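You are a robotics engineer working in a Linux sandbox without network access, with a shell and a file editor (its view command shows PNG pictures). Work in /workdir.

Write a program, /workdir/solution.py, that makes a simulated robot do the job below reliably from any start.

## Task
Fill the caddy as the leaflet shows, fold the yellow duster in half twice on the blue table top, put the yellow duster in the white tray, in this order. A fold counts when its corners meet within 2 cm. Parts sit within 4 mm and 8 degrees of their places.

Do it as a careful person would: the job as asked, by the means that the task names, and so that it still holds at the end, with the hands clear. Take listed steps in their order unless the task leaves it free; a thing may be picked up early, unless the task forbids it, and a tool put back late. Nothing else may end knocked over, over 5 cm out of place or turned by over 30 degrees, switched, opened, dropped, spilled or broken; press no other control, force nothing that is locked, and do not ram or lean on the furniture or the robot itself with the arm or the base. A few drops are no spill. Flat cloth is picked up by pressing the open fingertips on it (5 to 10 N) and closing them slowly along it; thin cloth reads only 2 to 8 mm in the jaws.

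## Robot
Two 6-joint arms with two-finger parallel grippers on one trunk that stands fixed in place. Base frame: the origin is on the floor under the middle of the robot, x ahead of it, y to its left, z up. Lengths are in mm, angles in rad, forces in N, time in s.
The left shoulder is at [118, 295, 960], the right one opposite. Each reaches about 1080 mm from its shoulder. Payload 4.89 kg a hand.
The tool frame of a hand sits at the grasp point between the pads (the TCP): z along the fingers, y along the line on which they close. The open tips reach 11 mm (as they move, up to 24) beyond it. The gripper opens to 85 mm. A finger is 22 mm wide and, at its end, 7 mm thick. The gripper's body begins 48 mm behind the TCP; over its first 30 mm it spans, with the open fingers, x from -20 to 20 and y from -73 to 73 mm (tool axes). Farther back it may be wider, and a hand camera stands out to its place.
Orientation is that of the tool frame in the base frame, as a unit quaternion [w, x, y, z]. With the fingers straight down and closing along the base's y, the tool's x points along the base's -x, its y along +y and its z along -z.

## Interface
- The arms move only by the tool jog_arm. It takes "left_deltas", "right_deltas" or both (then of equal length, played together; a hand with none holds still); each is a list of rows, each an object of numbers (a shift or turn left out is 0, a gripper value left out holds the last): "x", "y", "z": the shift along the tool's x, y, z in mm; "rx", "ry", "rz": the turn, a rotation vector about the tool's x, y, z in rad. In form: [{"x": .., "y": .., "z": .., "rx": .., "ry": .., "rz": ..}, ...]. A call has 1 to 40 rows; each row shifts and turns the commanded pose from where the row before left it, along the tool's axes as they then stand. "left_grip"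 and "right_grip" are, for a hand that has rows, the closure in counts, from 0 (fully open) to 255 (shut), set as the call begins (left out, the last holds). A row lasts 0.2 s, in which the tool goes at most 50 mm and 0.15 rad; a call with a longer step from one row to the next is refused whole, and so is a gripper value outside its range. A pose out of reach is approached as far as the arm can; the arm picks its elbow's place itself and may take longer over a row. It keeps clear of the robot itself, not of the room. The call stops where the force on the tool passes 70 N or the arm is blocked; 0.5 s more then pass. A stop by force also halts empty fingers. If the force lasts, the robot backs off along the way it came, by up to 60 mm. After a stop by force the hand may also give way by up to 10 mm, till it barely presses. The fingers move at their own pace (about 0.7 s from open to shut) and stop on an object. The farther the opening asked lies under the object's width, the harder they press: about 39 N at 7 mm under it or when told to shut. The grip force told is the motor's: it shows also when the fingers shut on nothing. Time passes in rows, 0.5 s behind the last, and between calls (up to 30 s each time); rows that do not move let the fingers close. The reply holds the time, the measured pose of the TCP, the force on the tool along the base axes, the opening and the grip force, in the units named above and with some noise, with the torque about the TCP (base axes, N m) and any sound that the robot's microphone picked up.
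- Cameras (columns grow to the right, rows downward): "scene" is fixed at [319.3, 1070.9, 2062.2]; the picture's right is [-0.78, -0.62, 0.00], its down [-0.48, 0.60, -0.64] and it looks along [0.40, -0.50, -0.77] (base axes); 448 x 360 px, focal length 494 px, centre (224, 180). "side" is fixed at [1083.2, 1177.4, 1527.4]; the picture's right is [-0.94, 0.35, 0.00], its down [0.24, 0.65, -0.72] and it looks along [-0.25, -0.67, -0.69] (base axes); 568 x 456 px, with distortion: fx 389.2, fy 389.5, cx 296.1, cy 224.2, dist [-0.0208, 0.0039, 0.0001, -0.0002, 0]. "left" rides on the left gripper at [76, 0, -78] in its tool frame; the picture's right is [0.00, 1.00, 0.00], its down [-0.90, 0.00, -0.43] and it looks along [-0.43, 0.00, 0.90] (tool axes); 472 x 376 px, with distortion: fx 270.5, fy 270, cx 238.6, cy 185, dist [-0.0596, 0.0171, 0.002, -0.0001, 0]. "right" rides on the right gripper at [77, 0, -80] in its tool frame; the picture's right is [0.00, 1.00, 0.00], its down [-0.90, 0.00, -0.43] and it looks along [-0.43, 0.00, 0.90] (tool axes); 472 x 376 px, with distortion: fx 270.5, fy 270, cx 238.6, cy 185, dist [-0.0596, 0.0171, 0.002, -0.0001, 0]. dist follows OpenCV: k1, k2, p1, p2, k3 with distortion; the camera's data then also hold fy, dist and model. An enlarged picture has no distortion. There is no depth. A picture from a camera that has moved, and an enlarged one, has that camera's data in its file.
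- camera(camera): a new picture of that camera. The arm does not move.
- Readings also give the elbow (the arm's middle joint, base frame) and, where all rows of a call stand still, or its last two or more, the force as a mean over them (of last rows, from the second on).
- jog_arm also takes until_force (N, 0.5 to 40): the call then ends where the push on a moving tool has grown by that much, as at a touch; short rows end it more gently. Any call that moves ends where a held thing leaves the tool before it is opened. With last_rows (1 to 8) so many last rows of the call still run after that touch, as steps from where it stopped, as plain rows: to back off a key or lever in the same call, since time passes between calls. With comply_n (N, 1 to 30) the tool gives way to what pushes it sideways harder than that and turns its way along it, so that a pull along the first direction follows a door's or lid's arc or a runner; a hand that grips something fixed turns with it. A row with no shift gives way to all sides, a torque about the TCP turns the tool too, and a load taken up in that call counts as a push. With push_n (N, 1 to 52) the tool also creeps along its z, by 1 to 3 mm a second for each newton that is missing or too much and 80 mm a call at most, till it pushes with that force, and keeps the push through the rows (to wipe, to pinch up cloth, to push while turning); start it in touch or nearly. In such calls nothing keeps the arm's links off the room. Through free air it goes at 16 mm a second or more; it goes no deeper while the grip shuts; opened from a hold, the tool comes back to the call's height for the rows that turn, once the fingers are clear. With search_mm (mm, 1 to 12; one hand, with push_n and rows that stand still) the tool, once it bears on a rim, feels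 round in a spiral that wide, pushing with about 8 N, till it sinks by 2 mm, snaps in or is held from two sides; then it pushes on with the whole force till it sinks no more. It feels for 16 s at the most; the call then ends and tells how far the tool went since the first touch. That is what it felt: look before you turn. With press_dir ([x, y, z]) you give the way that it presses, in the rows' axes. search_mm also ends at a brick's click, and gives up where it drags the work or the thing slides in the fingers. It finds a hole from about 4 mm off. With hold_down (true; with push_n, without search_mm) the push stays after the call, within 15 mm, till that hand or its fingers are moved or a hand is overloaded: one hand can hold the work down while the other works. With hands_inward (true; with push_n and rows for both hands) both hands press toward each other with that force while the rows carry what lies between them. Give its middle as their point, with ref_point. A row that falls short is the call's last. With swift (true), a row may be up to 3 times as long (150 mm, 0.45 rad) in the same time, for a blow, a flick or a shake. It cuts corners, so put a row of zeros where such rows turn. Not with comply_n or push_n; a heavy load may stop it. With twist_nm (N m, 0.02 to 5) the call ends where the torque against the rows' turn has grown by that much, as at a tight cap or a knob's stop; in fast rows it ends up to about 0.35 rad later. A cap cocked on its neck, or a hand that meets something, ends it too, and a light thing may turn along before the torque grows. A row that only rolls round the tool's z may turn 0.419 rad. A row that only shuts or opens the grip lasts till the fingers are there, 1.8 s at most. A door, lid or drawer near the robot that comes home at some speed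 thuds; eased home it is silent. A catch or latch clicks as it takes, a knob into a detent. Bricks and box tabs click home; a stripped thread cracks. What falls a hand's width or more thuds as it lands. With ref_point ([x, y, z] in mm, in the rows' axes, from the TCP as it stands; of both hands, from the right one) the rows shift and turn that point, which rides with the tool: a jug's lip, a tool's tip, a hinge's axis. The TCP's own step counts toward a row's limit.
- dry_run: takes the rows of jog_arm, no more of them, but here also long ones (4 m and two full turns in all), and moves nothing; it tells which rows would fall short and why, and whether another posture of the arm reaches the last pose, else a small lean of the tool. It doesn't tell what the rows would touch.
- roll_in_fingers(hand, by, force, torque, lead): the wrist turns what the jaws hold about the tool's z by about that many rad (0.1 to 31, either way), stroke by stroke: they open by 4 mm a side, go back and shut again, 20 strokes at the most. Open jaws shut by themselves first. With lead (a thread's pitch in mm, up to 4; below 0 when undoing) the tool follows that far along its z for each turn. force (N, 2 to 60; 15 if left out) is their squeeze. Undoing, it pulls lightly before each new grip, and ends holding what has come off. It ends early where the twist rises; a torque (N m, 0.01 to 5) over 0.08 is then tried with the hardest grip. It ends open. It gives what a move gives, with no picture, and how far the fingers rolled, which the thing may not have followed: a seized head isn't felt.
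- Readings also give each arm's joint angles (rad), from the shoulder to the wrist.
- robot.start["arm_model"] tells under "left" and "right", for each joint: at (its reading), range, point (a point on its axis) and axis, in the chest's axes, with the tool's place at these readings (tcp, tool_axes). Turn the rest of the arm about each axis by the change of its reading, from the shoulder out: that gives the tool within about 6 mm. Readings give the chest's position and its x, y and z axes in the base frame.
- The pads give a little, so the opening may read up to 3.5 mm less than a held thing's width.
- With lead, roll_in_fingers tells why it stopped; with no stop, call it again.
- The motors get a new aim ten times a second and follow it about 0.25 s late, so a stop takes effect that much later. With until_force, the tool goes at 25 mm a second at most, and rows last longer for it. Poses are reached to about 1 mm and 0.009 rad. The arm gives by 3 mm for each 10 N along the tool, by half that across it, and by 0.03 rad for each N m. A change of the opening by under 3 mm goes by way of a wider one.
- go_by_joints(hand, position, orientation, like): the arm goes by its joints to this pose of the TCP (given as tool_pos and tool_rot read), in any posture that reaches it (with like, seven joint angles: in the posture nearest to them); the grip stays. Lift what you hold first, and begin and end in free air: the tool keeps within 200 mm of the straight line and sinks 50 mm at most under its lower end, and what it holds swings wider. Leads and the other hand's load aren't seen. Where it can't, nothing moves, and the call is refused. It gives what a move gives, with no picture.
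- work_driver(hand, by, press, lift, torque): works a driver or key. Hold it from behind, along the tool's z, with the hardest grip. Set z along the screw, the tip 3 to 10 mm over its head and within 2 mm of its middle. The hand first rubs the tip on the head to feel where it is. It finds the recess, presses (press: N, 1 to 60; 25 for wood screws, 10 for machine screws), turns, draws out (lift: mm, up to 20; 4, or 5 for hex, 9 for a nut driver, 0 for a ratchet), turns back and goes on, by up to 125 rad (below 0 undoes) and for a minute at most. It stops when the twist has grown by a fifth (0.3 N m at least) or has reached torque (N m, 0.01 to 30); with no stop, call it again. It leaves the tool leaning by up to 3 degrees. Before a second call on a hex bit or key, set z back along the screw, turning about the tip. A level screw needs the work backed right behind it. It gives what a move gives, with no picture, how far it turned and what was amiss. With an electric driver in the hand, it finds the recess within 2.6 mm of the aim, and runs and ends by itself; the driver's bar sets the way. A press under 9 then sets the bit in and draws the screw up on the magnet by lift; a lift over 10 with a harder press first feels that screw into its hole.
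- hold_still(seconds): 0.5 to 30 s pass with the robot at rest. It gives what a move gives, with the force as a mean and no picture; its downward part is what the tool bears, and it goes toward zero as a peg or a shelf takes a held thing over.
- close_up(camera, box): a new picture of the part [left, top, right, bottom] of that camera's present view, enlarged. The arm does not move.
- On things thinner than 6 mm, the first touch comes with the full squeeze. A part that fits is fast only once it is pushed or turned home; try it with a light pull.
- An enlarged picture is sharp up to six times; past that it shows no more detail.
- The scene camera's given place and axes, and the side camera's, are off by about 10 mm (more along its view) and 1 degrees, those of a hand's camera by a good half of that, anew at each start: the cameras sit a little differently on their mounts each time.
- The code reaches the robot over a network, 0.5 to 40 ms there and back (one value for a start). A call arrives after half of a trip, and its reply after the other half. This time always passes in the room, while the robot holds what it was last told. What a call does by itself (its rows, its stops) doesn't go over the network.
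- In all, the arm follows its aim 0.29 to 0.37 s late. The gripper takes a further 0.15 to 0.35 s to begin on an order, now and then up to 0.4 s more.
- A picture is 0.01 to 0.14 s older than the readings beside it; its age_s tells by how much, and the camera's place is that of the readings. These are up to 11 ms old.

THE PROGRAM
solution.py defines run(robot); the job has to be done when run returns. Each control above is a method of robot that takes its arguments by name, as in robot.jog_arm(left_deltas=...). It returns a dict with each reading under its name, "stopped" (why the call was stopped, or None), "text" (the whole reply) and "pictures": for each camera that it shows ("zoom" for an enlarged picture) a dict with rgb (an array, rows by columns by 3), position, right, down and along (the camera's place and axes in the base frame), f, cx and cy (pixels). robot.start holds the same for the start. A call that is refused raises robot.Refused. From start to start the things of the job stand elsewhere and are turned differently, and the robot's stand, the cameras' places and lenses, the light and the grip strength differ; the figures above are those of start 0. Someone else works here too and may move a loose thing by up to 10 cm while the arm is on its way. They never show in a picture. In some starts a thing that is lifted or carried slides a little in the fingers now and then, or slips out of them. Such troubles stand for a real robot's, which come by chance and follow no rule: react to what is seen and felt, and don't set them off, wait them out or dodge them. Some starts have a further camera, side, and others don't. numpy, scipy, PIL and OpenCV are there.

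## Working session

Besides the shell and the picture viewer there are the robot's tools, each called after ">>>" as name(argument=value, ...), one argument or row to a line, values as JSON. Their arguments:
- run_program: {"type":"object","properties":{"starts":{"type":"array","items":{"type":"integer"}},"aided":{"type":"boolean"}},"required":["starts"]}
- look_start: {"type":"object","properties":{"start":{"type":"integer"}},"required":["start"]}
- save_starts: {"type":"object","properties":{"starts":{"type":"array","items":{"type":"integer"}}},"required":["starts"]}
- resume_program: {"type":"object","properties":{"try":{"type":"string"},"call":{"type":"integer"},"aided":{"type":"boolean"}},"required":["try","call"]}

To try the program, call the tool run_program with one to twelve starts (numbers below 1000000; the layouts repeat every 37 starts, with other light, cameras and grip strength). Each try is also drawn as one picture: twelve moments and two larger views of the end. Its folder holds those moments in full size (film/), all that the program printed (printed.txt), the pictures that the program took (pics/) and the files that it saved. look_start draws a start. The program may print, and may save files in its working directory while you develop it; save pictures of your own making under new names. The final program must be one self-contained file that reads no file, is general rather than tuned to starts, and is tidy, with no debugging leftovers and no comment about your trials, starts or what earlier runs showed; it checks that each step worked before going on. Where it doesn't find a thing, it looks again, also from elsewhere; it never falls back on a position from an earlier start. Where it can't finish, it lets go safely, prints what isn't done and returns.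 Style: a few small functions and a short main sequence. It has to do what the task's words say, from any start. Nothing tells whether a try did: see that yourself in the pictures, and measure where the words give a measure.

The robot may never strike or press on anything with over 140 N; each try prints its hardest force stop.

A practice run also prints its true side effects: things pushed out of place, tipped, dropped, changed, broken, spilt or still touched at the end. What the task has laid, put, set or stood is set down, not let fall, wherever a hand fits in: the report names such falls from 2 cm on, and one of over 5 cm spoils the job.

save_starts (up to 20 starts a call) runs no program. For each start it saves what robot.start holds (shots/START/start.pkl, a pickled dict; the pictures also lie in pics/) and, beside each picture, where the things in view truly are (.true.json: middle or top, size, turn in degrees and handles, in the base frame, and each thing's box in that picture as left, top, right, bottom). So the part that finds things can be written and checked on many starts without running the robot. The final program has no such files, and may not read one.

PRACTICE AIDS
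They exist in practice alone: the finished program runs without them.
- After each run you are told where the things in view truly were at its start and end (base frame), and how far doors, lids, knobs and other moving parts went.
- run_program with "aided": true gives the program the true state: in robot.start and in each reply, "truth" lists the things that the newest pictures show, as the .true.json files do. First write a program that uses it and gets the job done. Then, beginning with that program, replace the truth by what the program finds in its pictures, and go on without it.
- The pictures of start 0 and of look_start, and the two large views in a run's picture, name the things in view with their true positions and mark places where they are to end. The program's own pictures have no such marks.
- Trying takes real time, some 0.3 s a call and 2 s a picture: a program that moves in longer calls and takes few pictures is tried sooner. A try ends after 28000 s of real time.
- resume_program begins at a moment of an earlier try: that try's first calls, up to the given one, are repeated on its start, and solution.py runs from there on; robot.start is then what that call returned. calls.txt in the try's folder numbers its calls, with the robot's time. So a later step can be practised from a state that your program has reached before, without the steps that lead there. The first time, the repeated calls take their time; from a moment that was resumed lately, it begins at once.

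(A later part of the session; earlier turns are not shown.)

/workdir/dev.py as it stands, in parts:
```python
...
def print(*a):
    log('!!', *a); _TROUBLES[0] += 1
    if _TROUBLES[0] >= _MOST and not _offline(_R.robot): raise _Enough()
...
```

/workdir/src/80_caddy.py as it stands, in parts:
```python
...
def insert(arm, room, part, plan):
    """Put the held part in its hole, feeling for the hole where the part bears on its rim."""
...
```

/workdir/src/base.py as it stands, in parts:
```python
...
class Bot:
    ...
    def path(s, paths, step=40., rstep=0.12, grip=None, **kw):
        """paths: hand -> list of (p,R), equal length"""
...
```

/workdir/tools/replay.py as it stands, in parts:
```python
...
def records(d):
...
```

```bash
cd /workdir; cat dev.py lab0.py exp.py tools/lg.sh; for n in 20 22; do echo == $n; bash tools/lg.sh runs/032_start$n | grep -v moved | cut -c1-150 | head -50; done
```

```text
# ======== development harness (not part of the final program)
import pickle, time, traceback, builtins, functools
_run = run
np.set_printoptions(suppress=True, precision=1, linewidth=200)
def _offline(r): return type(r).__name__ == 'Replay'
class _Rec:
    def __init__(s, robot):
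        s.robot, s.Refused, s.start, s.calls, s.truth, s.t = robot, robot.Refused, robot.start, [], {}, 0
        s.f = open('rec.pkl', 'wb') if not _offline(robot) else None
        s.keep('start', {}, robot.start)
    def keep(s, name, k, r):
        s.calls.append(name); s.t = r.get('time_s', s.t)
        for t in r.get('truth') or []:
            o = s.truth.get(t['name']); c = lambda t: np.array(t.get('centre', t.get('top')), float)
            if o and norm(c(t) - c(o)) > 4 and t['name'] != _HELD[0] and _L and 'duster' not in t['name']: log('  moved', t['name'], c(t) - c(o), t.get('tilt'))
            s.truth[t['name']] = t
        if r.get('stopped') and 'as much as was asked' not in r['stopped'] and _L: log('  stop:', r['stopped'][:110])
        if s.f:
            r = dict(r, text=r.get('text', '')[:300] if r.get('stopped') or k.get('search_mm') else ''); r['truth'] = [{q: t.get(q) for q in ('name', 'centre', 'top', 'yaw', 'tilt', 'own_corners', 'lies_open', 'top_z') if q in t} for t in r.get('truth') or []]; k = {q: (len(v) if q.endswith('deltas') else v) for q, v in k.items()}; r['pictures'] = {n: dict(p, rgb=None) for n, p in (r.get('pictures') or {}).items()}
            pickle.dump((name, k, r), s.f); s.f.flush()
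    def __getattr__(s, name):
        def call(**k):
            try: r = getattr(s.robot, name)(**k)
            except s.Refused as e:
                s.keep(name, k, {'refused': str(e)}); raise
            s.keep(name, k, r); return r
        return call
_R = None; _L = None; _HELD = [None]
def log(*a):
    _L.write('%5.0f #%d ' % (_R.t, len(_R.calls) - 1) + ' '.join(('%.2f' % x) if isinstance(x, float) else str(x) for x in a) + '\n'); _L.flush()
_TROUBLES = [0]
class _Enough(BaseException): pass
def print(*a):
    log('!!', *a); _TROUBLES[0] += 1
    if _TROUBLES[0] >= _MOST and not _offline(_R.robot): raise _Enough()
_MOST = 4
def _err(part, T=None):
    T = part.pose if T is None else T; t = _R.truth.get(part.name)
    if T is None or not t: return '-'
    c = carry(T, [[0, 0, part.shape.height / 2]])[0]; tilt = np.degrees(np.arccos(np.clip(T[2, 2], -1, 1)))
    return '%s/%.0f(%d)' % (c - t['centre'] if norm(c - t['centre']) > 1.8 else 'ok', tilt, t['tilt'])
def _after(name, f):
    g = globals()[name]
    @functools.wraps(g)
    def h(*a, **k):
        r = g(*a, **k); f(r, *a, **k); return r
    globals()[name] = h
_after('explore', lambda r, arm, t: log('room', at(r.table), np.degrees(bearing(axis(r.table, 0))), 'caddy', at(r.caddy) - _R.truth.get('track care caddy', {}).get('centre', 0), 'mount', at(arm.mount_error)))
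_after('survey', lambda r, *a, **k: log('survey', *[p.name.replace('wheel ', '')[:4] + ':' + _err(p) for p in PARTS if not p.placed and (p.pose is None or not _R.truth.get(p.name) or norm(middle_of(p) - _R.truth[p.name]['centre']) > 4)]))
_after('inspect', lambda r, arm, room, p: log('inspect', p.name, len(r), _err(p)))
_after('plan_transfer', lambda r, *a: (not r or r.cost > 4) and log('plan', *([r.cost, 'tilts', int(np.degrees(np.arccos(min(1, -(r.start @ r.hold)[2, 2])))), int(np.degrees(np.arccos(min(1, -(r.goal @ r.hold)[2, 2])))), 'open', r.pick_opening, r.place_opening] if r else [None])))
_after('pick', lambda r, arm, room, p, *a: _HELD.__setitem__(0, p.name))
_c = [None]
def _tc(r, room, views, *a):
    if not r and len(views) > 2 or (_c[0] is not None and room.caddy is not _c[0]): log('caddy', r, len(views), at(room.caddy) - _R.truth.get('track care caddy', {}).get('centre', 0))
    _c[0] = room.caddy
_after('track_caddy', _tc)
_after('lower', lambda r, arm, t: at(arm.pose)[2] - at(t)[2] > 3 and log('lowered', at(arm.pose)[2] - at(t)[2]))
_after('seen_hold', lambda r, arm, p, hold: (r is not hold or not _err(p, arm.pose @ np.linalg.inv(r)).startswith('ok')) and log('hold', step_between(r, hold) * [1, 1, 1, 57, 57, 57] if r is not hold else 'kept', 'true', _err(p, arm.pose @ np.linalg.inv(r))))
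_after('seen_seated', lambda r, arm, room, p: log('seated', r, _err(p)))
_after('put_aside', lambda r, arm, room, p, *a: log('aside', p.name, r))
def run(robot):
    global _R, _L
    _L = open('log.txt' if not _offline(robot) else '/tmp/replay_log.txt', 'w'); _R = _Rec(robot)
    try: _run(_R)
    except _Enough: pass
    except Exception:
        log(traceback.format_exc()[-900:])
        if _offline(robot): raise
    log('end, cpu', time.process_time()); _L.close(); _R.f and _R.f.close()

# ======== cloth logging
import os, sys, json, glob
def ticket():
    for k in range(99):
        try: os.mkdir('/tmp/queue/%d' % k); return k
        except FileExistsError: pass
G = SimpleNamespace(room=None, arms=None)
def true_corners(): return np.array((_R.truth.get('yellow duster') or {}).get('own_corners') or np.zeros((4, 3)), float)
def tf(p, n=3): return str(local(G.room.table, np.asarray(p)[..., :3])[..., :n].round().astype(int).tolist()).replace(' ', '').replace('],[', ' ').replace('[[', '[').replace(']]', ']')
def state():
    C = true_corners()
    if not C.any(): return ''
    d = np.sort(norm(C[:, None] - C)[np.triu_indices(4, 1)])
    return tf(C) + (' SPREAD %d' % d[-1] if d[-1] < 90 else ' GAPS %d %d' % tuple(d[:2]) if d[1] < 70 else '')
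def tip(arm): return carry(arm.pose, [finger_tip(arm.opening) * Z])[0]
def peek(arms, width=70):
    for arm in arms:
        lens = arm.lens; p = local(arm.pose @ arm.camera_in_tool, tip(arm)); size = np.array(lens['rgb'].shape[1::-1])
        m = np.array([lens['cx'], lens['cy']]) + lens['f'] * p[:2] / p[2]; half = size * min(0.999, lens["f"] * width / p[2] / size[1]) / 2
        m = np.clip(m, half, size - half); _R.close_up(camera=arm.name, box=np.r_[m - half, m + half].tolist())
def _seen(d, arms, room, *a):
    G.room, G.arms = room, arms
    log('SEE %.2f' % d.share, d.size.round(), 'sides', d.sides.round(), 'rag %d' % d.ragged, 'as', [t for t in range(3) if d.lies_folded(t)], state())
def _easy(r, sky, ch):
    p, w = r
    if G.room: log(' way', sys._getframe(2).f_code.co_name, ''.join(a.name[0] for a in p), tf(w[0], 2), tf(w[-1], 2), 'tilt', [int(np.degrees(np.arcsin(-axis(q[-1], 2) @ heading(w[-1][0, 3]))) * np.sign(w[-1][0, 4])) for q in p.values()], 'A' if w[-1][0, 4] > 0 else 'B')
if 'OFFLINE' not in os.environ:
    _after('see_duster', _seen); _after('easiest', _easy)
    _after('pinch', lambda r, paths, *a: log(' w', *['%.1f/%d' % (a.opening, a.readings[a.name + '_gripper_force']) for a in paths]))
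    _after('draw_out', lambda r, paths, k: log(' span %d' % norm(np.subtract(*map(tip, paths)))))
    _after('find_tray', lambda r, arm, room, sky: log(' tray', tf(at(room.tray)), 'corners in it', local(room.tray, true_corners())[:, :2].round().astype(int).tolist()))
def true_parts():
    for part in PARTS:
        t = _R.truth.get(part.name); h = part.shape.height
        part.pose = t and pose(t['centre'], np.radians(t['yaw'] + 90) * Z) @ pose(turn=(t['tilt'] > 45) * np.pi / 2 * X) @ pose(-h / 2 * Z)
def clear_parts(arm, room):
    spots = [room.table @ pose((-260 + 55 * k, 440, 0) if arm.side > 0 else (170, -250 - 60 * k, 0)) for k in range(5)]
    for part in sorted([p for p in PARTS if p.pose is not None], key=lambda p: -middle_of(p)[2]):
        if local(room.table, middle_of(part))[1] > 175: continue
        c = middle_of(part); low = part.pose[2, 2] < 0.7
        hold = frame(c * [1, 1, 0] + (760 + 4 if low else c[2] + part.shape.height / 2 - 2) * Z, axis(part.pose, 2) if low else axis(part.pose, 0), -Z)
        if abs(arm.roll(hold)) > 1.6: hold = hold @ pose(turn=np.pi * Z)
        sky = Skyline(room, PARTS); travel(arm, sky, shifted(hold, 70 * Z), opening=68, speed=240); arm.go(hold); arm.grip(0); part.pose = None
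        goal = shifted(hold, (at(spots.pop(0)) - c) * [1, 1, 0])
        try:
            arm.go(arm.within_reach(shifted(hold, 170 * Z)), shifted(goal, 170 * Z), shifted(goal, 12 * Z), speed=240)
            arm.go(shifted(goal, -12 * Z), speed=25, until_force=3)
        except Trouble: pass
        arm.grip(68); arm.go(shifted(arm.pose, 150 * Z), speed=240)
def cloth_room(robot):
    readings = dict(robot.start); arms = [Arm(robot, name, readings) for name in ("left", "right")]
    table = find_table(robot, arms); arms = sorted(arms, key=lambda arm: norm(arm.shoulder - at(table)))
    park(arms[1]); room = explore(arms[0], table); true_parts(); clear_parts(arms[0], room)
    G.room, G.arms = room, arms
    pickle.dump((arms[0].name, arms[0].mount_error, arms[0].balance, {k: v for k, v in room.__dict__.items() if k not in ('chart', 'fine')}, robot.start['arm_model'], robot.start['pictures'], {k: v for k, v in robot.start.items() if k not in ('pictures', 'truth', 'text')}), open('state.pkl', 'wb'))
    return arms, room
def resumed_room(robot, d):
    name, me, bal, rd, _, pics, st = pickle.load(open('/workdir/runs/%s/state.pkl' % d, 'rb'))
    now = robot.start; robot.start = dict(st, pictures=pics); readings = dict(robot.start)
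    arms = sorted([Arm(robot, n, readings) for n in ('left', 'right')], key=lambda a: a.name != name)
    readings.update({k: v for k, v in now.items() if k != 'pictures'})
    arms[0].mount_error, arms[0].balance = me, bal; room = Room(rd['table']); room.__dict__.update(rd)
    room.duster = room.duster * False; room.bay = find_bay(room); G.room, G.arms = room, arms
    return arms, room

_MOST = 5
def _run(robot):
    arms, room = cloth_room(robot)
    fold_and_put_away(arms, room)
#!/bin/bash
# lg.sh dir : cloth lines of a log
grep -v "inspect\|seated\|lowered\|hold \|plan \|caddy\|room\|survey\|sank" $1/log.txt | sed 's/array//g; s/  */ /g' | tr -d '\n' | sed 's/\( *[0-9]* #[0-9]*\)/\n\1/g'; echo
== 20

 93 #52 SEE 0.24 [169. 217.] sides [128. 144. 198. 246.] rag 56 as [] [-110,-24,1 -65,-91,23 -234,-53,1 -221,40,1]
 93 #52 way spread_out lr [-211,21 -72,-79] [29,109 -253,-173] tilt [0, 0] B
 122 #66 !! the fingers missed the duster
 145 #81 SEE 0.25 [173. 224.] sides [125. 158. 208. 257.] rag 71 as [] [-107,-25,1 -65,-77,22 -235,-48,1 -229,46,1]
 145 #81 way spread_out lr [-219,27 -105,-80] [29,109 -253,-173] tilt [0, 0] B
 171 #92 w 2.0/38 1.8/38
 182 #95 span 398
 185 #96 stop: stopped in row 13 (right hand): the held thing left the tool; the commanded pose is now the measured one
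 185 #96 !! a move stopped in row 13 (right hand): the held thing left the tool; the commanded pose is now the measured one
 215 #111 SEE 0.29 [179. 270.] sides [283. 125. 202. 194.] rag 38 as [] [-227,30,13 -188,-82,1 -261,10,1 -23,-53,1]
 215 #111 way spread_out lr [-9,-48 -252,-9] [-256,120 -256,-280] tilt [0, 0] B
 245 #122 w 2.9/38 2.0/10
 251 #125 span 241
 252 #126 !! a move fell short
 255 #128 .Trouble: a move fell shortDuring handling of the above exception, another exception occurred:Traceback (most recent call last): File "solut
 255 #128 end, cpu 24.06
== 22

 60 #35 stop: stopped in row 15 (left hand): the held thing left the tool; the commanded pose is now the measured one
 88 #51 SEE 0.24 [169. 217.] sides [130. 147. 195. 244.] rag 53 as [] [-110,-26,1 -65,-93,23 -234,-55,1 -221,38,1]
 88 #51 way spread_out lr [-212,22 -70,-79] [-261,69 21,-213] tilt [0, 0] B
 112 #61 w 2.1/21 2.3/20
 122 #64 span 399
 144 #75 SEE 0.49 [233. 444.] sides [260. 474. 308. 54.] rag 43 as [] [-266,-232,1 40,-227,21 -280,-201,4 -263,88,1]
 144 #75 way spread_out lr [-251,-183 29,-209] [18,113 18,-169] tilt [-7, -28] B
 167 #85 w 8.8/21 9.3/20
 173 #88 span 281
 200 #100 SEE 0.38 [270. 313.] sides [313. 270. 313. 270.] rag 210 as [] [-22,127,4 8,-176,1 6,143,11 -230,143,7]
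 200 #100 way fetch l [26,129] [26,129] tilt [0] B
 214 #106 w 4.3/20
 237 #118 SEE 0.29 [206. 208.] sides [198. 258. 262. 29.] rag 75 as [] [-63,9,7 -249,-102,29 -29,0,13 -150,39,1]
 237 #118 way spread_out lr [-25,-18 -230,-104] [21,109 -261,-173] tilt [0, 0] B
 261 #128 w 4.1/20 2.9/20
 267 #131 span 244
 291 #142 SEE 0.42 [228. 431.] sides [ 53. 297. 441. 224.] rag 43 as [] [-32,93,4 -230,-135,3 0,63,26 -179,249,20]
 291 #142 way spread_out lr [-174,165 -206,-116] [18,113 18,-169] tilt [-7, -28] B
 315 #153 w 2.4/19 4.2/21
 320 #156 span 282
 347 #168 SEE 0.44 [278. 294.] sides [149. 261. 316. 314.] rag 37 as [] [-143,11,1 10,-195,34 -191,-18,1 -23,162,1]
 347 #168 way spread_out lr [-22,138 -159,-11] [18,113 18,-169] tilt [-7, -28] B
 369 #178 w 2.8/20 2.3/20
 376 #181 span 239
 403 #193 SEE 0.89 [311. 331.] sides [289. 319. 305. 330.] rag 18 as [] [-255,119,25 -267,-170,1 47,-179,15 49,117,25]
 403 #193 way spread_out lr [-238,115 -245,-144] [18,113 18,-169] tilt [-7, -28] B
 431 #204 w 4.1/3 3.6/5
 437 #207 span 242
 462 #218 SEE 0.84 [310. 328.] sides [304. 294. 301. 304.] rag 28 as [] [40,97,28 9,-182,3 -264,-199,1 -259,100,1]
 462 #218 way spread_out lr [-245,90 -243,-171] [18,113 18,-169] tilt [-7, -28] B
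 488 #227 w 6.5/13 3.1/3
 494 #230 span 247
 519 #241 SEE 0.84 [306. 307.] sides [298. 297. 305. 306.] rag 5 as [] [-265,102,13 -259,-181,1 24,-175,8 10,108,11]
 519 #241 way spread_out lr [-246,105 -240,-152] [18,113 18,-169] tilt [-7, -28] B
 545 #252 w 4.5/13 2.4/21
 550 #255 span 242
 575 #266 SEE 0.85 [307. 309.] sides [302. 298. 306. 302.] rag 9 as [] [25,99,17 28,-184,3 -246,-201,1 -248,91,1]
 575 #266 way spread_out lr [-234,84 -227,-174] [18,113 18,-169] tilt [-7, -28] B
 599 #276 w 5.8/21 2.3/20
 604 #279 span 245
 629 #290 SEE 0.83 [307. 309.] sides [295. 287. 307. 307.] rag 12 as [] [-233,124,3 -266,-169,1 9,-184,7 5,101,4]
 629 #290 way spread_out lr [-219,115 -244,-144] [18,113 18,-169] tilt [-7, -28] B
 658 #301 w 5.1/20 5.3/4
 663 #304 span 244
 688 #315 SEE 0.83 [307. 307.] sides [297. 286. 306. 307.] rag 7 as [] [28,110,20 12,-177,2 -267,-161,1 -229,128,4]
 688 #315 way spread_out lr [-217,122 -243,-136] [18,113 18,-169] tilt [-7, -28] B
 716 #326 w 9.6/20 4.2/4
 722 #329 span 241
 746 #340 SEE 0.84 [310. 310.] sides [293. 300. 309. 301.] rag 12 as [] [-237,124,2 -270,-170,1 9,-176,6 26,109,11]
```

```bash
cd /workdir; for n in 17 28 6 4; do echo == $n; bash tools/lg.sh runs/032_start$n | grep -v moved | cut -c1-140 | head -32; done
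```

```text
== 17

 92 #52 SEE 0.24 [168. 217.] sides [127. 144. 197. 246.] rag 55 as [] [-109,-34,1 -64,-101,23 -233,-62,1 -221,30,1]
 92 #52 way spread_out rl [-73,-88 -211,12] [29,-205 -253,77] tilt [0, 0] B
 122 #66 !! the fingers missed the duster
 143 #81 SEE 0.26 [176. 225.] sides [136. 153. 207. 257.] rag 68 as [] [-107,-36,1 -60,-91,22 -231,-60,1 -226,37,1]
 143 #81 way spread_out rl [-72,-85 -217,19] [29,-205 -253,77] tilt [0, 0] B
 172 #94 !! the fingers missed the duster
 194 #109 SEE 0.27 [174. 233.] sides [133. 166. 213. 267.] rag 76 as [] [-97,-36,1 -62,-94,24 -231,-55,1 -233,41,2]
 194 #109 way spread_out rl [-71,-86 -222,24] [29,-205 -253,77] tilt [0, 0] B
 223 #122 !! the fingers missed the duster
 245 #137 SEE 0.28 [174. 242.] sides [138. 187. 205. 263.] rag 70 as [] [-88,-37,1 -61,-103,18 -234,-50,1 -238,45,2]
 245 #137 way spread_out rl [-73,-95 -227,28] [29,-205 -253,77] tilt [0, 0] B
 272 #148 !! the fingers missed the duster
 293 #163 SEE 0.29 [175. 250.] sides [132. 197. 208. 271.] rag 73 as [] [-80,-39,1 -64,-107,20 -237,-45,1 -242,49,2]
 293 #163 way spread_out rl [-73,-98 -230,32] [29,-205 -253,77] tilt [0, 0] B
 318 #174 w 3.4/38 1.7/37
 327 #177 span 400
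 350 #188 SEE 0.52 [313. 330.] sides [293. 191. 377. 300.] rag 50 as [] [-248,-238,2 49,-218,15 -261,-190,5 -261,88,1]
 350 #188 way spread_out rl [30,-201 -225,-217] [-65,-181 -65,101] tilt [34, -44] B
 364 #194 !! a move fell short
 364 #194 end, cpu 32.81
== 28

 95 #52 SEE 0.24 [168. 217.] sides [128. 142. 200. 247.] rag 58 as [] [-110,-34,1 -65,-100,23 -234,-62,1 -220,30,1]
 95 #52 way spread_out rl [-72,-88 -211,12] [37,-197 -245,85] tilt [0, 0] B
 125 #66 !! the fingers missed the duster
 147 #81 SEE 0.26 [175. 223.] sides [123. 160. 213. 256.] rag 75 as [] [-105,-35,1 -64,-87,23 -232,-59,1 -229,36,2]
 147 #81 way spread_out rl [-76,-81 -219,19] [37,-197 -245,85] tilt [0, 0] B
 173 #92 w 3.2/38 2.0/39
 183 #95 span 398
 207 #106 SEE 0.48 [230. 438.] sides [473. 315. 44. 262.] rag 35 as [] [-238,-214,2 54,-199,20 -257,-187,3 -254,109,1]
 207 #106 way spread_out rl [-219,-189 -233,83] [-65,-177 -65,105] tilt [34, -45] B
 233 #115 w 2.5/9 1.9/38
 238 #118 span 281
 255 #123 way slide r [-90,-36] [-7,-36] tilt [0] B
 277 #138 SEE 0.46 [254. 348.] sides [126. 219. 366. 263.] rag 45 as [] [-2,-199,27 -261,-168,4 70,-173,1 -72,64,1]
 277 #138 way spread_out rl [-8,-178 -232,-153] [-65,-177 -65,105] tilt [34, -45] B
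 303 #148 w 3.6/8 6.8/32
 309 #151 span 225
 329 #157 way slide r [-90,-36] [-7,-36] tilt [0] B
 353 #173 SEE 0.70 [264. 339.] sides [240. 303. 248. 307.] rag 24 as [] [30,-146,7 -29,94,1 -278,76,4 -302,-124,1]
 353 #173 way spread_out rl [7,-140 -282,-128] [-65,-177 -65,105] tilt [34, -45] B
 376 #183 w 2.8/39 9.5/38
 381 #186 span 281
 401 #192 way slide r [-90,-36] [-7,-36] tilt [0] B
 422 #206 SEE 0.76 [295. 322.] sides [286. 277. 300. 293.] rag 27 as [] [15,-194,1 -236,-150,1 -245,123,2 -44,108,5]
 422 #206 way spread_out rl [-217,-152 -224,98] [-65,-177 -65,105] tilt [34, -45] B
 452 #217 w 4.6/25 2.9/8
 457 #220 span 236
 474 #225 way slide r [-90,-36] [-7,-36] tilt [0] B
 495 #239 SEE 0.83 [307. 313.] sides [294. 288. 306. 316.] rag 16 as [] [-274,-170,15 6,-158,19 -35,91,11 -271,116,3]
 495 #239 way spread_out rl [-258,-167 -252,90] [-65,-177 -65,105] tilt [34, -45] B
 521 #248 w 2.3/38 2.7/4
 527 #251 span 241
== 6

 90 #52 SEE 0.24 [168. 216.] sides [129. 143. 196. 244.] rag 55 as [] [-111,-34,1 -66,-101,23 -235,-63,1 -221,29,1]
 90 #52 way spread_out rl [-73,-88 -211,12] [21,-189 -261,93] tilt [0, 0] B
 121 #67 !! the fingers missed the duster
 143 #82 SEE 0.26 [177. 228.] sides [127. 160. 211. 261.] rag 75 as [] [-103,-39,1 -62,-90,22 -234,-57,1 -227,43,1]
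 143 #82 way spread_out rl [-72,-84 -219,25] [21,-189 -261,93] tilt [0, 0] B
 168 #93 w 3.3/24 1.6/24
 178 #96 span 399
 201 #107 SEE 0.47 [231. 423.] sides [256. 446. 280. 67.] rag 26 as [] [-249,-216,2 42,-182,16 -275,-199,2 -259,104,1]
 201 #107 way spread_out rl [23,-166 -226,-192] [-130,-185 -130,97] tilt [34, -45] B
 225 #118 w 9.1/24 3.1/24
 231 #121 span 236
 251 #127 way slide r [-155,-44] [-7,-44] tilt [0] B
 275 #142 SEE 0.39 [297. 307.] sides [323. 296. 248. 147.] rag 29 as [] [-33,118,6 -3,-175,16 2,136,28 -278,25,26]
 275 #142 way spread_out rl [-8,-133 -249,31] [-130,-185 -130,97] tilt [34, -45] B
 298 #153 w 2.0/24 2.8/24
 303 #156 span 282
 322 #162 way slide r [-155,-44] [-7,-44] tilt [0] B
 346 #178 SEE 0.43 [271. 323.] sides [224. 360. 299. 148.] rag 34 as [] [-215,-31,1 17,-175,17 -224,-48,1 50,117,15]
 346 #178 way spread_out rl [-31,-189 -191,-50] [-130,-185 -130,97] tilt [34, -45] B
 369 #188 w 9.2/24 4.2/24
 375 #191 span 220
 394 #196 way slide r [-155,-44] [-7,-44] tilt [0] B
 418 #212 SEE 0.38 [281. 281.] sides [353. 307. 246. 197.] rag 87 as [] [5,101,11 -36,-180,14 -3,95,5 -250,24,2]
 418 #212 way spread_out rl [-41,-158 -216,21] [-130,-185 -130,97] tilt [34, -45] B
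 446 #223 w 2.0/25 3.6/6
 452 #226 span 282
 470 #231 way slide r [-155,-44] [-7,-44] tilt [0] B
 492 #245 SEE 0.47 [288. 315.] sides [289. 90. 342. 276.] rag 33 as [] [-204,-28,2 18,-181,14 -244,-105,1 -11,130,1]
 492 #245 way spread_out rl [15,-180 -212,-96] [-130,-185 -130,97] tilt [34, -45] B
 520 #256 w 2.0/25 3.7/3
 526 #259 span 257
== 4

 94 #52 SEE 0.24 [168. 217.] sides [129. 143. 197. 245.] rag 58 as [] [-110,-33,1 -66,-100,23 -231,-59,1 -223,31,1]
 94 #52 way spread_out rl [-73,-87 -213,13] [29,-197 -253,85] tilt [0, 0] B
 125 #67 !! the fingers missed the duster
 133 #73 e fingers missed the dusterDuring handling of the above exception, another exception occurred:Traceback (most recent call last): Fi
 133 #73 end, cpu 17.46
```

```bash
cd /workdir; cat tools/pics.py; python3 tools/pics.py 4 0.8 032_22:51 032_22:75 032_22:193 032_22:218 032_22:241 032_22:266 032_15:119 032_15:217
```

```text
"""pics.py cols scale start:call ... : pictures of the given calls of the newest try at each start"""
import sys; sys.path.insert(0,'/workdir/tools')
from replay import *
F=[];L=[];C={}
for a in sys.argv[3:]:
    n,c=a.split(':'); d=trydir(int(n)) if '_' not in n else '/workdir/runs/'+n.replace('_','_start')
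    R=C.setdefault(d,None) or records(d); C[d]=R
    lo,hi=(list(map(int,c.split('-')))*2)[:2]
    ks=[k for k in range(lo,min(hi+1,len(R))) if R[k][2].get('pictures')] or [max(k for k in range(lo+1) if R[k][2].get('pictures'))]
    for k in ks:
        for p in R[k][2]['pictures'].values(): F.append(p['file']); L.append(f'{n}:{k}')
mosaic(F,int(sys.argv[1]),'/workdir/view/a.png',float(sys.argv[2]),L)
```

View /workdir/view/a.png

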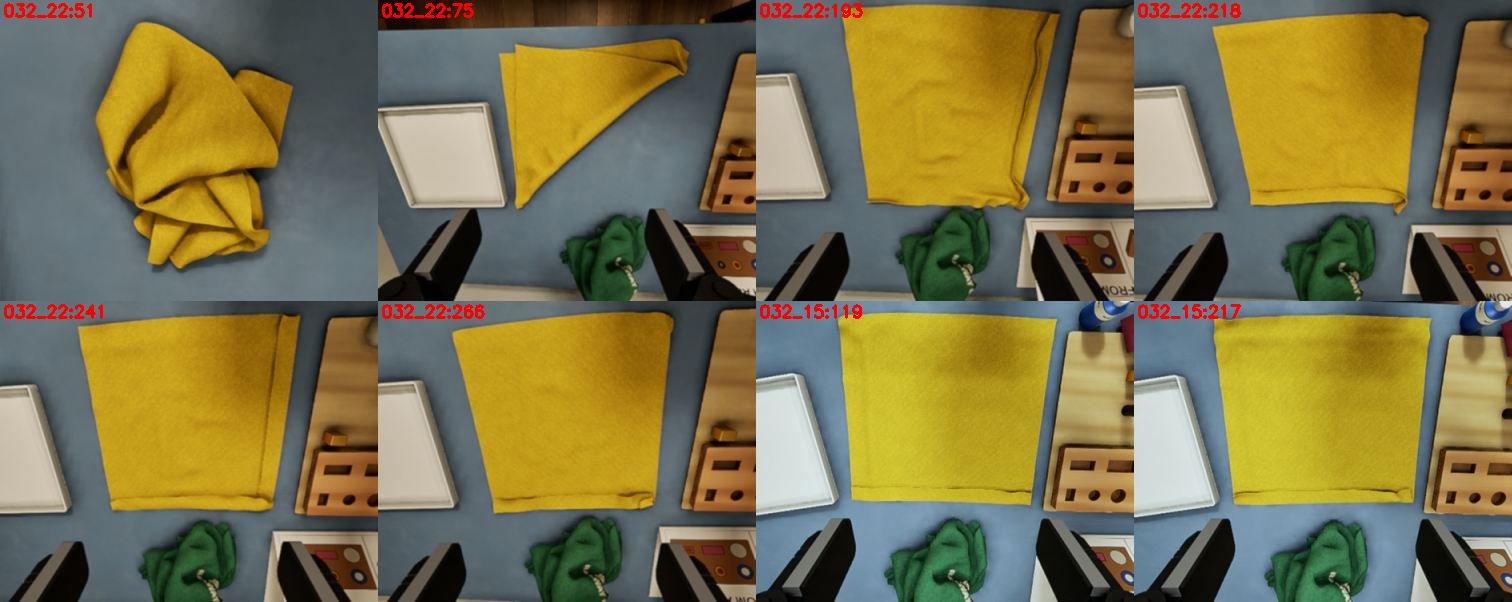

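```bash
cd /workdir
cat tools/calls.py; python3 tools/calls.py 032_start17 53 66 2>&1 | cut -c1-200 | head -30
```

```text
"""calls.py start a b : readings of calls a..b in the table frame"""
import sys; sys.path.insert(0,'/workdir/tools')
from cases import *
from data import *
S=build(); use(S,globals()); np.set_printoptions(suppress=True,precision=1,linewidth=220)
def table_of(R):
    for n,k,r in R:
        for t in r.get('truth') or []:
            if t['name']=='blue table top': return facing_away(pose(t['top'],np.radians(t['yaw']+90)*Z))
if __name__=='__main__':
  n=sys.argv[1]; d=trydir(int(n)) if '_' not in n else '/workdir/runs/'+n.replace('_','_start')
  R=records(d); T=table_of(R)
  for k in range(int(sys.argv[2]),int(sys.argv[3])+1):
    name,kw,r=R[k]
    if 'left_tool_pos' not in r or name in('camera','close_up'): continue
    s=''
    for a in ('left','right'):
        if a+'_deltas' in kw or name!='jog_arm':
            P=pose(r[a+'_tool_pos'],Rotation.from_quat(np.roll(r[a+'_tool_rot'],-1)).as_rotvec()); w=r[a+'_grip_width']
            s+=' %s tip%s w%.1f g%.0f F%s'%(a[0],local(T,carry(P,[finger_tip(w)*Z])[0]),w,r[a+'_gripper_force'],np.array(r[a+'_ft_force']))
    print(k,'%.1f'%r['time_s'],{q.replace('_deltas',''):v for q,v in kw.items() if q!='press_dir'},s,(r.get('stopped') or '')[:25])
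Traceback (most recent call last):
  File "/workdir/tools/calls.py", line 12, in <module>
    R=records(d); T=table_of(R)
  File "/workdir/tools/replay.py", line 6, in records
    f=open(d+'/rec.pkl','rb'); out=[]
FileNotFoundError: [Errno 2] No such file or directory: '/workdir/runs/032_startstart17/rec.pkl'
```

```bash
cd /workdir; python3 tools/pics.py 4 0.8 032_17:52 032_17:81 032_17:188 032_28:106 032_6:107 032_15:75 032_15:97 032_3:75;  bash tools/lg.sh runs/032_start15 | grep -v moved | cut -c1-150 | head -14
```

```text
 89 #52 SEE 0.24 [167. 216.] sides [126. 143. 198. 245.] rag 56 as [] [-102,-33,1 -59,-101,23 -227,-59,1 -212,34,1]
 89 #52 way spread_out lr [-203,17 -67,-85] [37,93 -245,-189] tilt [0, 0] B
 114 #61 w 2.8/10 2.1/34
 124 #64 span 374
 149 #75 SEE 0.46 [235. 397.] sides [427. 268. 72. 255.] rag 23 as [] [-267,57,3 -224,-205,16 -244,115,2 43,82,2]
 149 #75 way spread_out lr [-223,91 -209,-184] [18,105 18,-177] tilt [14, -7] B
 175 #84 w 2.6/8 2.2/34
 180 #87 span 281
 206 #98 SEE 0.85 [309. 331.] sides [285. 290. 303. 331.] rag 29 as [] [-240,-229,1 17,-199,14 5,128,8 -272,100,3]
 206 #98 way spread_out lr [-250,79 -221,-199] [18,105 18,-177] tilt [14, -7] B
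 226 #105 w 2.7/35 2.6/35
 231 #108 span 280
 257 #119 SEE 0.92 [308. 332.] sides [327. 305. 328. 301.] rag 6 as [] [6,-201,4 -265,-193,1 -265,142,4 15,129,13]
```

View /workdir/view/a.png

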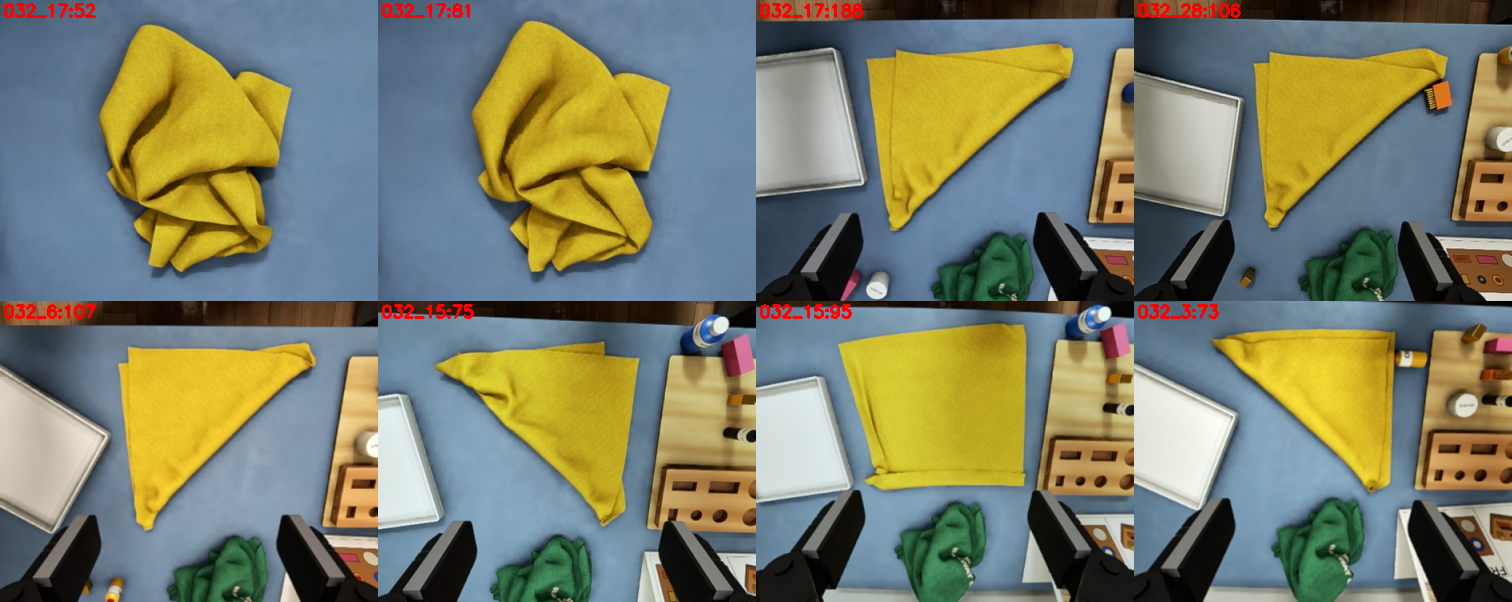

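```bash
cd /workdir; python3 tools/calls.py 032_17 53 66 2>&1 | cut -c1-220 | head -30;  python3 tools/calls.py 032_17 189 194 2>&1 | cut -c1-220;  python3 tools/calls.py 032_20 122 128 2>&1 | cut -c1-220; python3 tools/calls.py 032_20 92 97 2>&1 | cut -c1-220
```

```text
53 97.8 {'right': 14, 'right_grip': 135}  r tip[-78.9 -86.8  75.3] w40.5 g0 F[-0.7  0.3  0.6] 
54 103.2 {'left': 24, 'left_grip': 135}  l tip[-215.8   15.1   74. ] w40.1 g0 F[-0.2 -0.7 -0.8] 
55 104.4 {'right': 3}  r tip[-78.7 -84.3  33.4] w40.5 g0 F[ 0.2 -0.4  0. ] 
56 105.4 {'right': 2}  r tip[-78.7 -84.4  34.6] w40.5 g0 F[-0.3 -1.  -0.4] 
57 107.6 {'until_force': 4, 'right': 9}  r tip[-78.4 -84.7   6.5] w40.5 g0 F[1.1 0.2 2.1] stopped in row 8 (right h
58 108.8 {'left': 3}  l tip[-218.8   15.2   32.9] w40.1 g0 F[-0.4  0.3  0.5] 
59 109.8 {'left': 2}  l tip[-218.1   14.4   33.8] w40.1 g0 F[-0.5  0.2  0.5] 
60 110.9 {'left': 2}  l tip[-216.7   13.9   33.3] w40.1 g0 F[ 0.1 -0.3  0.3] 
61 113.1 {'until_force': 4, 'left': 9}  l tip[-217.3   15.2    4.7] w40.3 g0 F[0.2 0.4 1.3] stopped in row 9 (left ha
62 115.7 {'push_n': 7, 'right': 5, 'right_grip': 255, 'left': 5, 'left_grip': 255}  l tip[-217.1   14.6    3.8] w0.0 g28 F[-0.8 -0.9  6.8] r tip[-78.1 -84.2   6.2] w2.3 g38 F[-1.9 -0.1  7.1] 
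63 117.9 {'push_n': 4, 'right': 5, 'right_grip': 135, 'left': 5, 'left_grip': 135}  l tip[-216.9   14.6    3.9] w39.9 g1 F[0.8 0.6 4.3] r tip[-78.2 -84.9   6.1] w40.2 g0 F[0.1 0.5 3.5] 
64 118.7 {'right': 1, 'right_grip': 135, 'left': 1, 'left_grip': 135}  l tip[-216.9   14.6    3.9] w39.9 g0 F[0.2 0.5 4.4] r tip[-78.2 -84.9   6.1] w40.2 g0 F[-0.2  0.   4.6] 
65 120.3 {'right': 5, 'left': 5}  l tip[-217.    14.5   47.1] w39.9 g0 F[ 0.5 -1.1  0. ] r tip[-78.5 -83.8  49.8] w40.2 g0 F[-0.2 -0.3 -0.5] 
66 121.6 {'right': 3, 'left': 3}  l tip[-231.1   17.1   98.4] w39.9 g0 F[-0.7 -0.6 -0.3] r tip[-90.6 -93.1 100.1] w40.2 g0 F[ 1.  -1.  -0.3] 
189 354.4 {'right': 11, 'right_grip': 135}  r tip[  23.6 -199.7   73.5] w40.1 g0 F[0.2 0.1 0. ] 
190 360.5 {'left': 27, 'left_grip': 135}  l tip[-232.8 -212.6   72.8] w40.6 g0 F[ 0.5 -0.1  0.2] 
191 361.5 {'right': 3}  r tip[  24.1 -197.8   37.8] w40.1 g0 F[1.  0.5 0.2] 
192 362.3 {'right': 2}  r tip[  24.1 -197.7   36.7] w40.1 g0 F[ 0.4 -0.3 -0.2] 
193 363.1 {'right': 2}  r tip[  24.1 -197.7   36.7] w40.1 g0 F[ 0.1 -0.1  0.3] 
194 363.9 {'until_force': 4, 'right': 10}  r tip[  24.1 -197.7   36.7] w40.1 g0 F[0.7 1.1 0.5] 
122 245.0 {'push_n': 7, 'left': 5, 'left_grip': 255, 'right': 5, 'right_grip': 255}  l tip[-16.  -52.9   3.9] w2.9 g39 F[-3.1 -0.8  6.9] r tip[-255.2  -14.4    1.8] w2.0 g11 F[3.5 0.2 7.4] 
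123 247.9 {'left': 10, 'right': 10}  l tip[-14.9 -52.3 253.4] w2.9 g39 F[-2.3 -0.1 -0.5] r tip[-255.5  -16.   253. ] w2.0 g10 F[2.5 0.1 0.3] 
124 249.1 {'until_force': 2.5, 'left': 18, 'right': 18}  l tip[-11.9 -53.1 252.2] w2.9 g39 F[-4.   0.8 -0.2] r tip[-257.6  -15.4  253.1] w2.0 g10 F[ 4.1 -0.5 -0.4] stopped in row 3 (left ha
125 251.1 {'left': 4, 'right': 4}  l tip[-18.2 -56.6 258.2] w2.9 g39 F[-0.7 -0.3  0.1] r tip[-255.9  -13.4  254.8] w2.0 g10 F[0.8 0.2 0.4] 
126 252.0 {'left': 34, 'right': 34}  l tip[-11.3 -47.4 257.6] w2.9 g39 F[ 1.  -0.3 -0.1] r tip[-250.   -21.4  255.2] w2.0 g10 F[-0.3  0.  -0.4] 
127 253.5 {'right': 1, 'right_grip': 135}  r tip[-249.6  -21.9  256.8] w39.8 g0 F[0.2 0.8 0.5] 
128 254.6 {'right': 5}  r tip[-250.8  -22.8  266.9] w39.8 g0 F[-0.3 -0.7  0.6] 
92 170.6 {'push_n': 7, 'left': 5, 'left_grip': 255, 'right': 5, 'right_grip': 255}  l tip[-223.8   20.4    8.4] w2.0 g39 F[1.6 0.  6.7] r tip[-109.5  -85.6    5.2] w1.8 g38 F[-1.5 -1.   6.2] 
93 174.2 {'left': 14, 'right': 14}  l tip[-227.4   21.   251.8] w1.9 g38 F[-0.7  0.  -0.2] r tip[-111.5  -86.7  252.5] w1.2 g39 F[-0.6 -0.2 -0.2] 
94 180.9 {'until_force': 2.5, 'left': 30, 'right': 30}  l tip[-309.8  104.4  254.6] w1.9 g39 F[ 0.3  0.  -0.7] r tip[ -20.3 -167.5  259.2] w1.2 g39 F[-0.7 -1.1 -1.4] 
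95 182.0 {'left': 2, 'right': 2}  l tip[-313.3  104.4  255.5] w1.9 g40 F[-0.2 -0.3 -0.6] r tip[ -23.2 -169.5  259.1] w1.2 g39 F[0.2 0.5 0. ] 
96 185.1 {'left': 39, 'right': 39}  l tip[-236.6  273.9  253.3] w1.9 g39 F[-1.1 -0.6  0.1] r tip[-279.6 -106.3  254.6] w0.0 g31 F[ 0.3  0.2 -0.7] stopped in row 13 (right 
97 186.6 {'right': 1, 'right_grip': 135}  r tip[-279.  -106.8  256.8] w40.1 g0 F[0.5 0.  0.3] 
```

```bash
cd /workdir; grep -l "dry_run" runs/*/calls.txt | head; grep -h "dry_run" runs/*/calls.txt | head -5 | cut -c1-400; grep -rn "dry_run" old keep src lab.py 2>/dev/null | head -5 | cut -c1-200; cat /tmp/t3.py | head -50; cat src/50_room.py | sed -n 60,156p
```

```text
runs/020_start15/calls.txt
runs/020_start28/calls.txt
3 4.0 s dry_run
4 4.0 s dry_run
5 4.0 s dry_run
6 4.1 s dry_run
7 4.1 s dry_run
import sys,time; sys.path.insert(0,'/workdir/tools')
from data import *
from truth import truth
S=build(['/workdir/dev.py','/workdir/lab0.py']); use(S,globals())
import builtins; print=builtins.print
for name in ('pinch','follow','let_loose','draw_out','park','touch_down','trail'): setattr(S,name,lambda *a,**k:None)
S.Arm.go=lambda *a,**k:None
last={}
e0=S.easiest
def easiest(sky,ch):
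    t=time.time(); p,w=e0(sky,ch); last['w']=w; last['p']=p
    last['txt']=last.get('txt','')+' | %s %s>%s %s'%(''.join(a.name[0] for a in p),tf(w[0]),tf(w[-1]),[int(np.degrees(np.arccos(-q[:,2,2].clip(-1,1))).max()) for q in p.values()])+('A' if w[-1][0,4]>0 else '')
    return p,w
S.easiest=easiest
def poly(P):
    P=carry(room.table,np.c_[np.array(P,float)[:,:2],np.full(len(P),2)])
    if cv2.contourArea(np.float32(P[:,:2]),True)<0: P=P[::-1]
    return Duster(ndimage.gaussian_filter1d(np.concatenate([spaced(a,b,1.1) for a,b in zip(P,np.roll(P,-1,0))]),1,axis=0,mode='wrap'))
H=[(-226,34),(-200,28),(-160,26),(-140,10),(-100,20),(-78,22),(-70,10),(-66,-70),(-78,-80),(-70,-97),(-115,-100),(-180,-135),(-200,-133),(-265,-100),(-268,-85),(-260,-65),(-225,-15),(-236,-10)]
for lay in map(int,sys.argv[1:]) if sys.argv[1:] else range(37):
    st=pickle.load(open(f'shots/{lay}/start.pkl','rb')); T=truth(lay)
    if 'white tray inside' not in T: print(lay,'no tray'); continue
    rd=dict(st); arms=[Arm(types.SimpleNamespace(start=st),n,rd) for n in ('left','right')]
    t=T['blue table top']; room=Room(facing_away(pose(t['top'],np.radians(t['yaw']+90)*Z)))
    room.board,room.caddy=room.table@pose((-110,270,9)),room.table@pose((-32,270,31))
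    t=T['white tray inside']; room.tray=pose(np.add(t['top'],18*Z),np.radians(t['yaw'])*Z); own=room.chart.own
    room.clutter=(outside(own-(175,360,0),(95,150))<0)|(norm(own-(175,-30,0))<100)|(own[...,0]>305)
    arms=sorted(arms,key=lambda a:norm(a.shoulder-at(room.table)))
    tf=lambda p:str(local(room.table,np.asarray(p)[...,:3])[...,:2].round().astype(int).tolist()).replace(' ','').replace('],[',' ').replace('[[','').replace(']]','')
    for p in PARTS: p.pose=hole_of(room.caddy,p)
    room.bay=find_bay(room); sky=Skyline(room,PARTS); y=local(room.table,at(room.bay))[1]; t0=time.time(); last['txt']=''
    def tr(f,*a):
        try: f(*a); return True
        except Trouble as e: last['txt']+=' | FAIL '+f.__name__
    tr(spread_out,arms,room,sky,poly(H),False); w=local(room.table,last['w'][-1][:,:3]); m=w.mean(0); l=unit(w[0]-w[1]); f=level(m-local(room.table,last['w'][-2][:,:3]).mean(0))
    tr(spread_out,arms,room,sky,poly([m+218*l+8*f,m-218*l+8*f,m-228*f]),False)
    tr(fold,arms,room,sky,poly([(-285,y-164),(40,y-164),(40,y+164),(-285,y+164)])); x=local(room.table,last['w'][-1][0,:3])[0]
    tr(fold,arms,room,sky,poly([(x-140,y-164),(x+24,y-164),(x+24,y+164),(x-140,y+164)])); x=local(room.table,last['w'][-1][0,:3])[0]
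    tr(put_in_tray,arms,room,poly([(x-140,y-82),(x+24,y-82),(x+24,y+82),(x-140,y+82)]),axis(room.table,0))
    print(lay,arms[0].name[0],'y%d'%y,'%.0fs'%(time.time()-t0),last['txt'])
if len(sys.argv)==2:
    print([local(room.table,a.shoulder).round() for a in arms])
    s0=S.stance
    def stance(arms,sky,steps,flips,pinching):
        r=s0(arms,sky,steps,flips,pinching)
        if r is None: print('  no stance',tf(steps),steps[:,2].round(),flips,[len(hand_options(a,sky,s,f,pinching)[1]) for a,s,f in zip(arms,steps,flips)])
        return r
    S.stance=stance
    tr(fold,arms,room,sky,poly([(-285,y-164),(40,y-164),(40,y+164),(-285,y+164)]))
    outline = Shape((0, *half, colour), (0.01, *half, colour))
    return fit_edges(outline, facing_away(T), views, (20, 20, 12, 6, 3), (9, 9, 0, 0, 0, 0.03))[0]


def facing_away(T):
    """The same level rectangle, with its x axis pointing away from the robot."""
    return T if axis(T, 0) @ at(T) > 0 else T @ pose(turn=np.pi * Z)


def blobs(mask):
    """The mask's connected pieces, largest first."""
    labels, _ = ndimage.label(mask)
    return (labels == k + 1 for k in np.argsort(-np.bincount(labels.ravel())[1:]))


def box(T, half, depth):
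    """The corners of a box whose top is centred on T."""
    return carry(T, grid([-half[0], half[0]], [-half[1], half[1]], [0, -depth]))


def depth_in(mask):
    """For each cell of the mask, the distance in cells to the nearest cell outside of it."""
    return cv2.distanceTransform(np.uint8(mask), cv2.DIST_L2, 5)


def wide_pieces(mask, radius):
    """What is wider than twice the radius in the mask, with its corners."""
    core = depth_in(mask) > radius
    return ndimage.binary_propagation(core, mask=mask & (depth_in(~core) < 3 * radius))


def duster_pixels(view):
    yellow = ndimage.binary_fill_holes(view.shows["yellow"] & (view.clear > 0))
    return wide_pieces(yellow, 22 / view.pixel_size(view.on_plane(view.centre, TABLE_HEIGHT)))


def find_caddy(view, table):
    """The pose of the caddy's top, told by its dark holes, and how well they match."""
    rims = cKDTree(CADDY.points)

    def pattern(points):
        distance, k = rims.query(points)
        return np.clip(dot(points - CADDY.points[k], CADDY.outward[k]) / 2, -1, 1) * (distance < 7)

    chart = Chart(shifted(table, (BOARD_HEIGHT + CADDY.height) * Z), TABLE_HALF, 2)
    red, _ = chart.share([view], lambda view: view.rgb[..., 0])
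    warm, _ = chart.share([view], lambda view: view.shows["wood"] | view.shows["orange"])
    contrast = (red - ndimage.gaussian_filter(red, 6)) * (ndimage.uniform_filter(warm, 9) > 0.6)
    return chart.best_match(contrast, pattern, 110, np.radians(np.arange(-180, 180, 4)))


class Room:
    """Where the table and the big things on it are."""

    def __init__(self, table):
        self.table, self.chart, self.fine = table, Chart(table, TABLE_HALF + 100, 4), Chart(table, TABLE_HALF + 100, 1.2)
        self.board = self.caddy = self.tray = self.bay = None
        self.clutter = self.duster = np.zeros(self.chart.shape, bool)

    def on(self, points, *things):
        """Whether the points lie over one of these things."""
        halves = {"table": TABLE_HALF, "board": BOARD_HALF, "caddy": CADDY.half, "tray": TRAY_HALF}
        return np.any([outside(local(getattr(self, name), points), halves[name]) < 0 for name in things], axis=0)

    def ground(self, points):
        """The height of the table, the board or the caddy under the points."""
        heights = np.full(points.shape[:-1], at(self.table)[2])
        for name in ("board", "caddy"):
            heights[self.on(points, name)] = at(getattr(self, name))[2]
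        return heights

    def map_duster(self, views):
        share, seen = self.chart.share(views, duster_pixels)
        self.duster = np.where(seen > 0.5, share > 0.6, self.duster) & self.on(self.chart.points, "table")

    def map_clutter(self, views):
        """Mark all else that hides the table top; the wall behind counts too."""
        points = self.chart.points
        hidden = self.chart.share(views, lambda view: view.shows["table"])[0] < 0.3
        hidden &= self.on(points, "table") | (self.chart.own[..., 0] > 0)
        known = ndimage.binary_dilation(self.on(points, "board", "tray") | self.duster, iterations=4)
        self.clutter = wide_pieces(hidden & ~known, 35 / self.chart.cell)

    def weigh(self, view):
        """Note for each colour how much each pixel speaks for a part of that colour."""
        seen = view.on_plane(grid(*map(np.arange, view.size)).reshape(*view.size, 2).swapaxes(0, 1), at(self.table)[2])
        caddy = view.outline(box(self.caddy, CADDY.half, CADDY.height), 2)
        wood = view.shows["wood"] & (caddy | view.outline(box(self.board, BOARD_HALF, BOARD_HEIGHT), 2))
        free = (view.clear > 0) & ~(caddy & view.shows["brown"])
        bare = free & (outside(local(self.table, seen), TABLE_HALF) < -10)
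        bare &= self.chart.read(self.clutter | self.duster, seen) == 0
        bare &= ~view.outline(box(self.tray, TRAY_HALF, TRAY_HEIGHT), 3)
        bare &= ~ndimage.binary_dilation(duster_pixels(view), iterations=2)
        bare &= np.abs(outside(local(self.board, seen), BOARD_HALF + 4)) > 6 * view.shows["black"] - 1
        against = np.where(view.shows["table"], -1, np.where(wood, -0.5, -0.2)) * bare
        view.evidence = {colour: np.float32(np.where(shows & ~wood, free if colour in ("pink", "blue") else bare, against))
                         for colour, shows in view.shows.items()}
```

```bash
cd /workdir; ls runs/020_start28; python3 - <<'E'
import sys; sys.path.insert(0,'tools')
from replay import *
for d in ('runs/020_start28','runs/020_start15'):
    try:
        R=records(d)
        for n,k,r in R[:14]:
            if n=='dry_run': print(k,{q:v for q,v in r.items() if q not in('truth','pictures')})
    except Exception as e: print(e)
E
cat runs/020_start28/printed.txt | head -30 | cut -c1-500; cat runs/020_start28/log.txt 2>/dev/null | head -20 | cut -c1-500
```

```text
calls.txt
film
film.png
log.txt
pics
printed.txt
probe.pkl
rec.pkl
solution.py
    5 #2 end, cpu 2.39
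```

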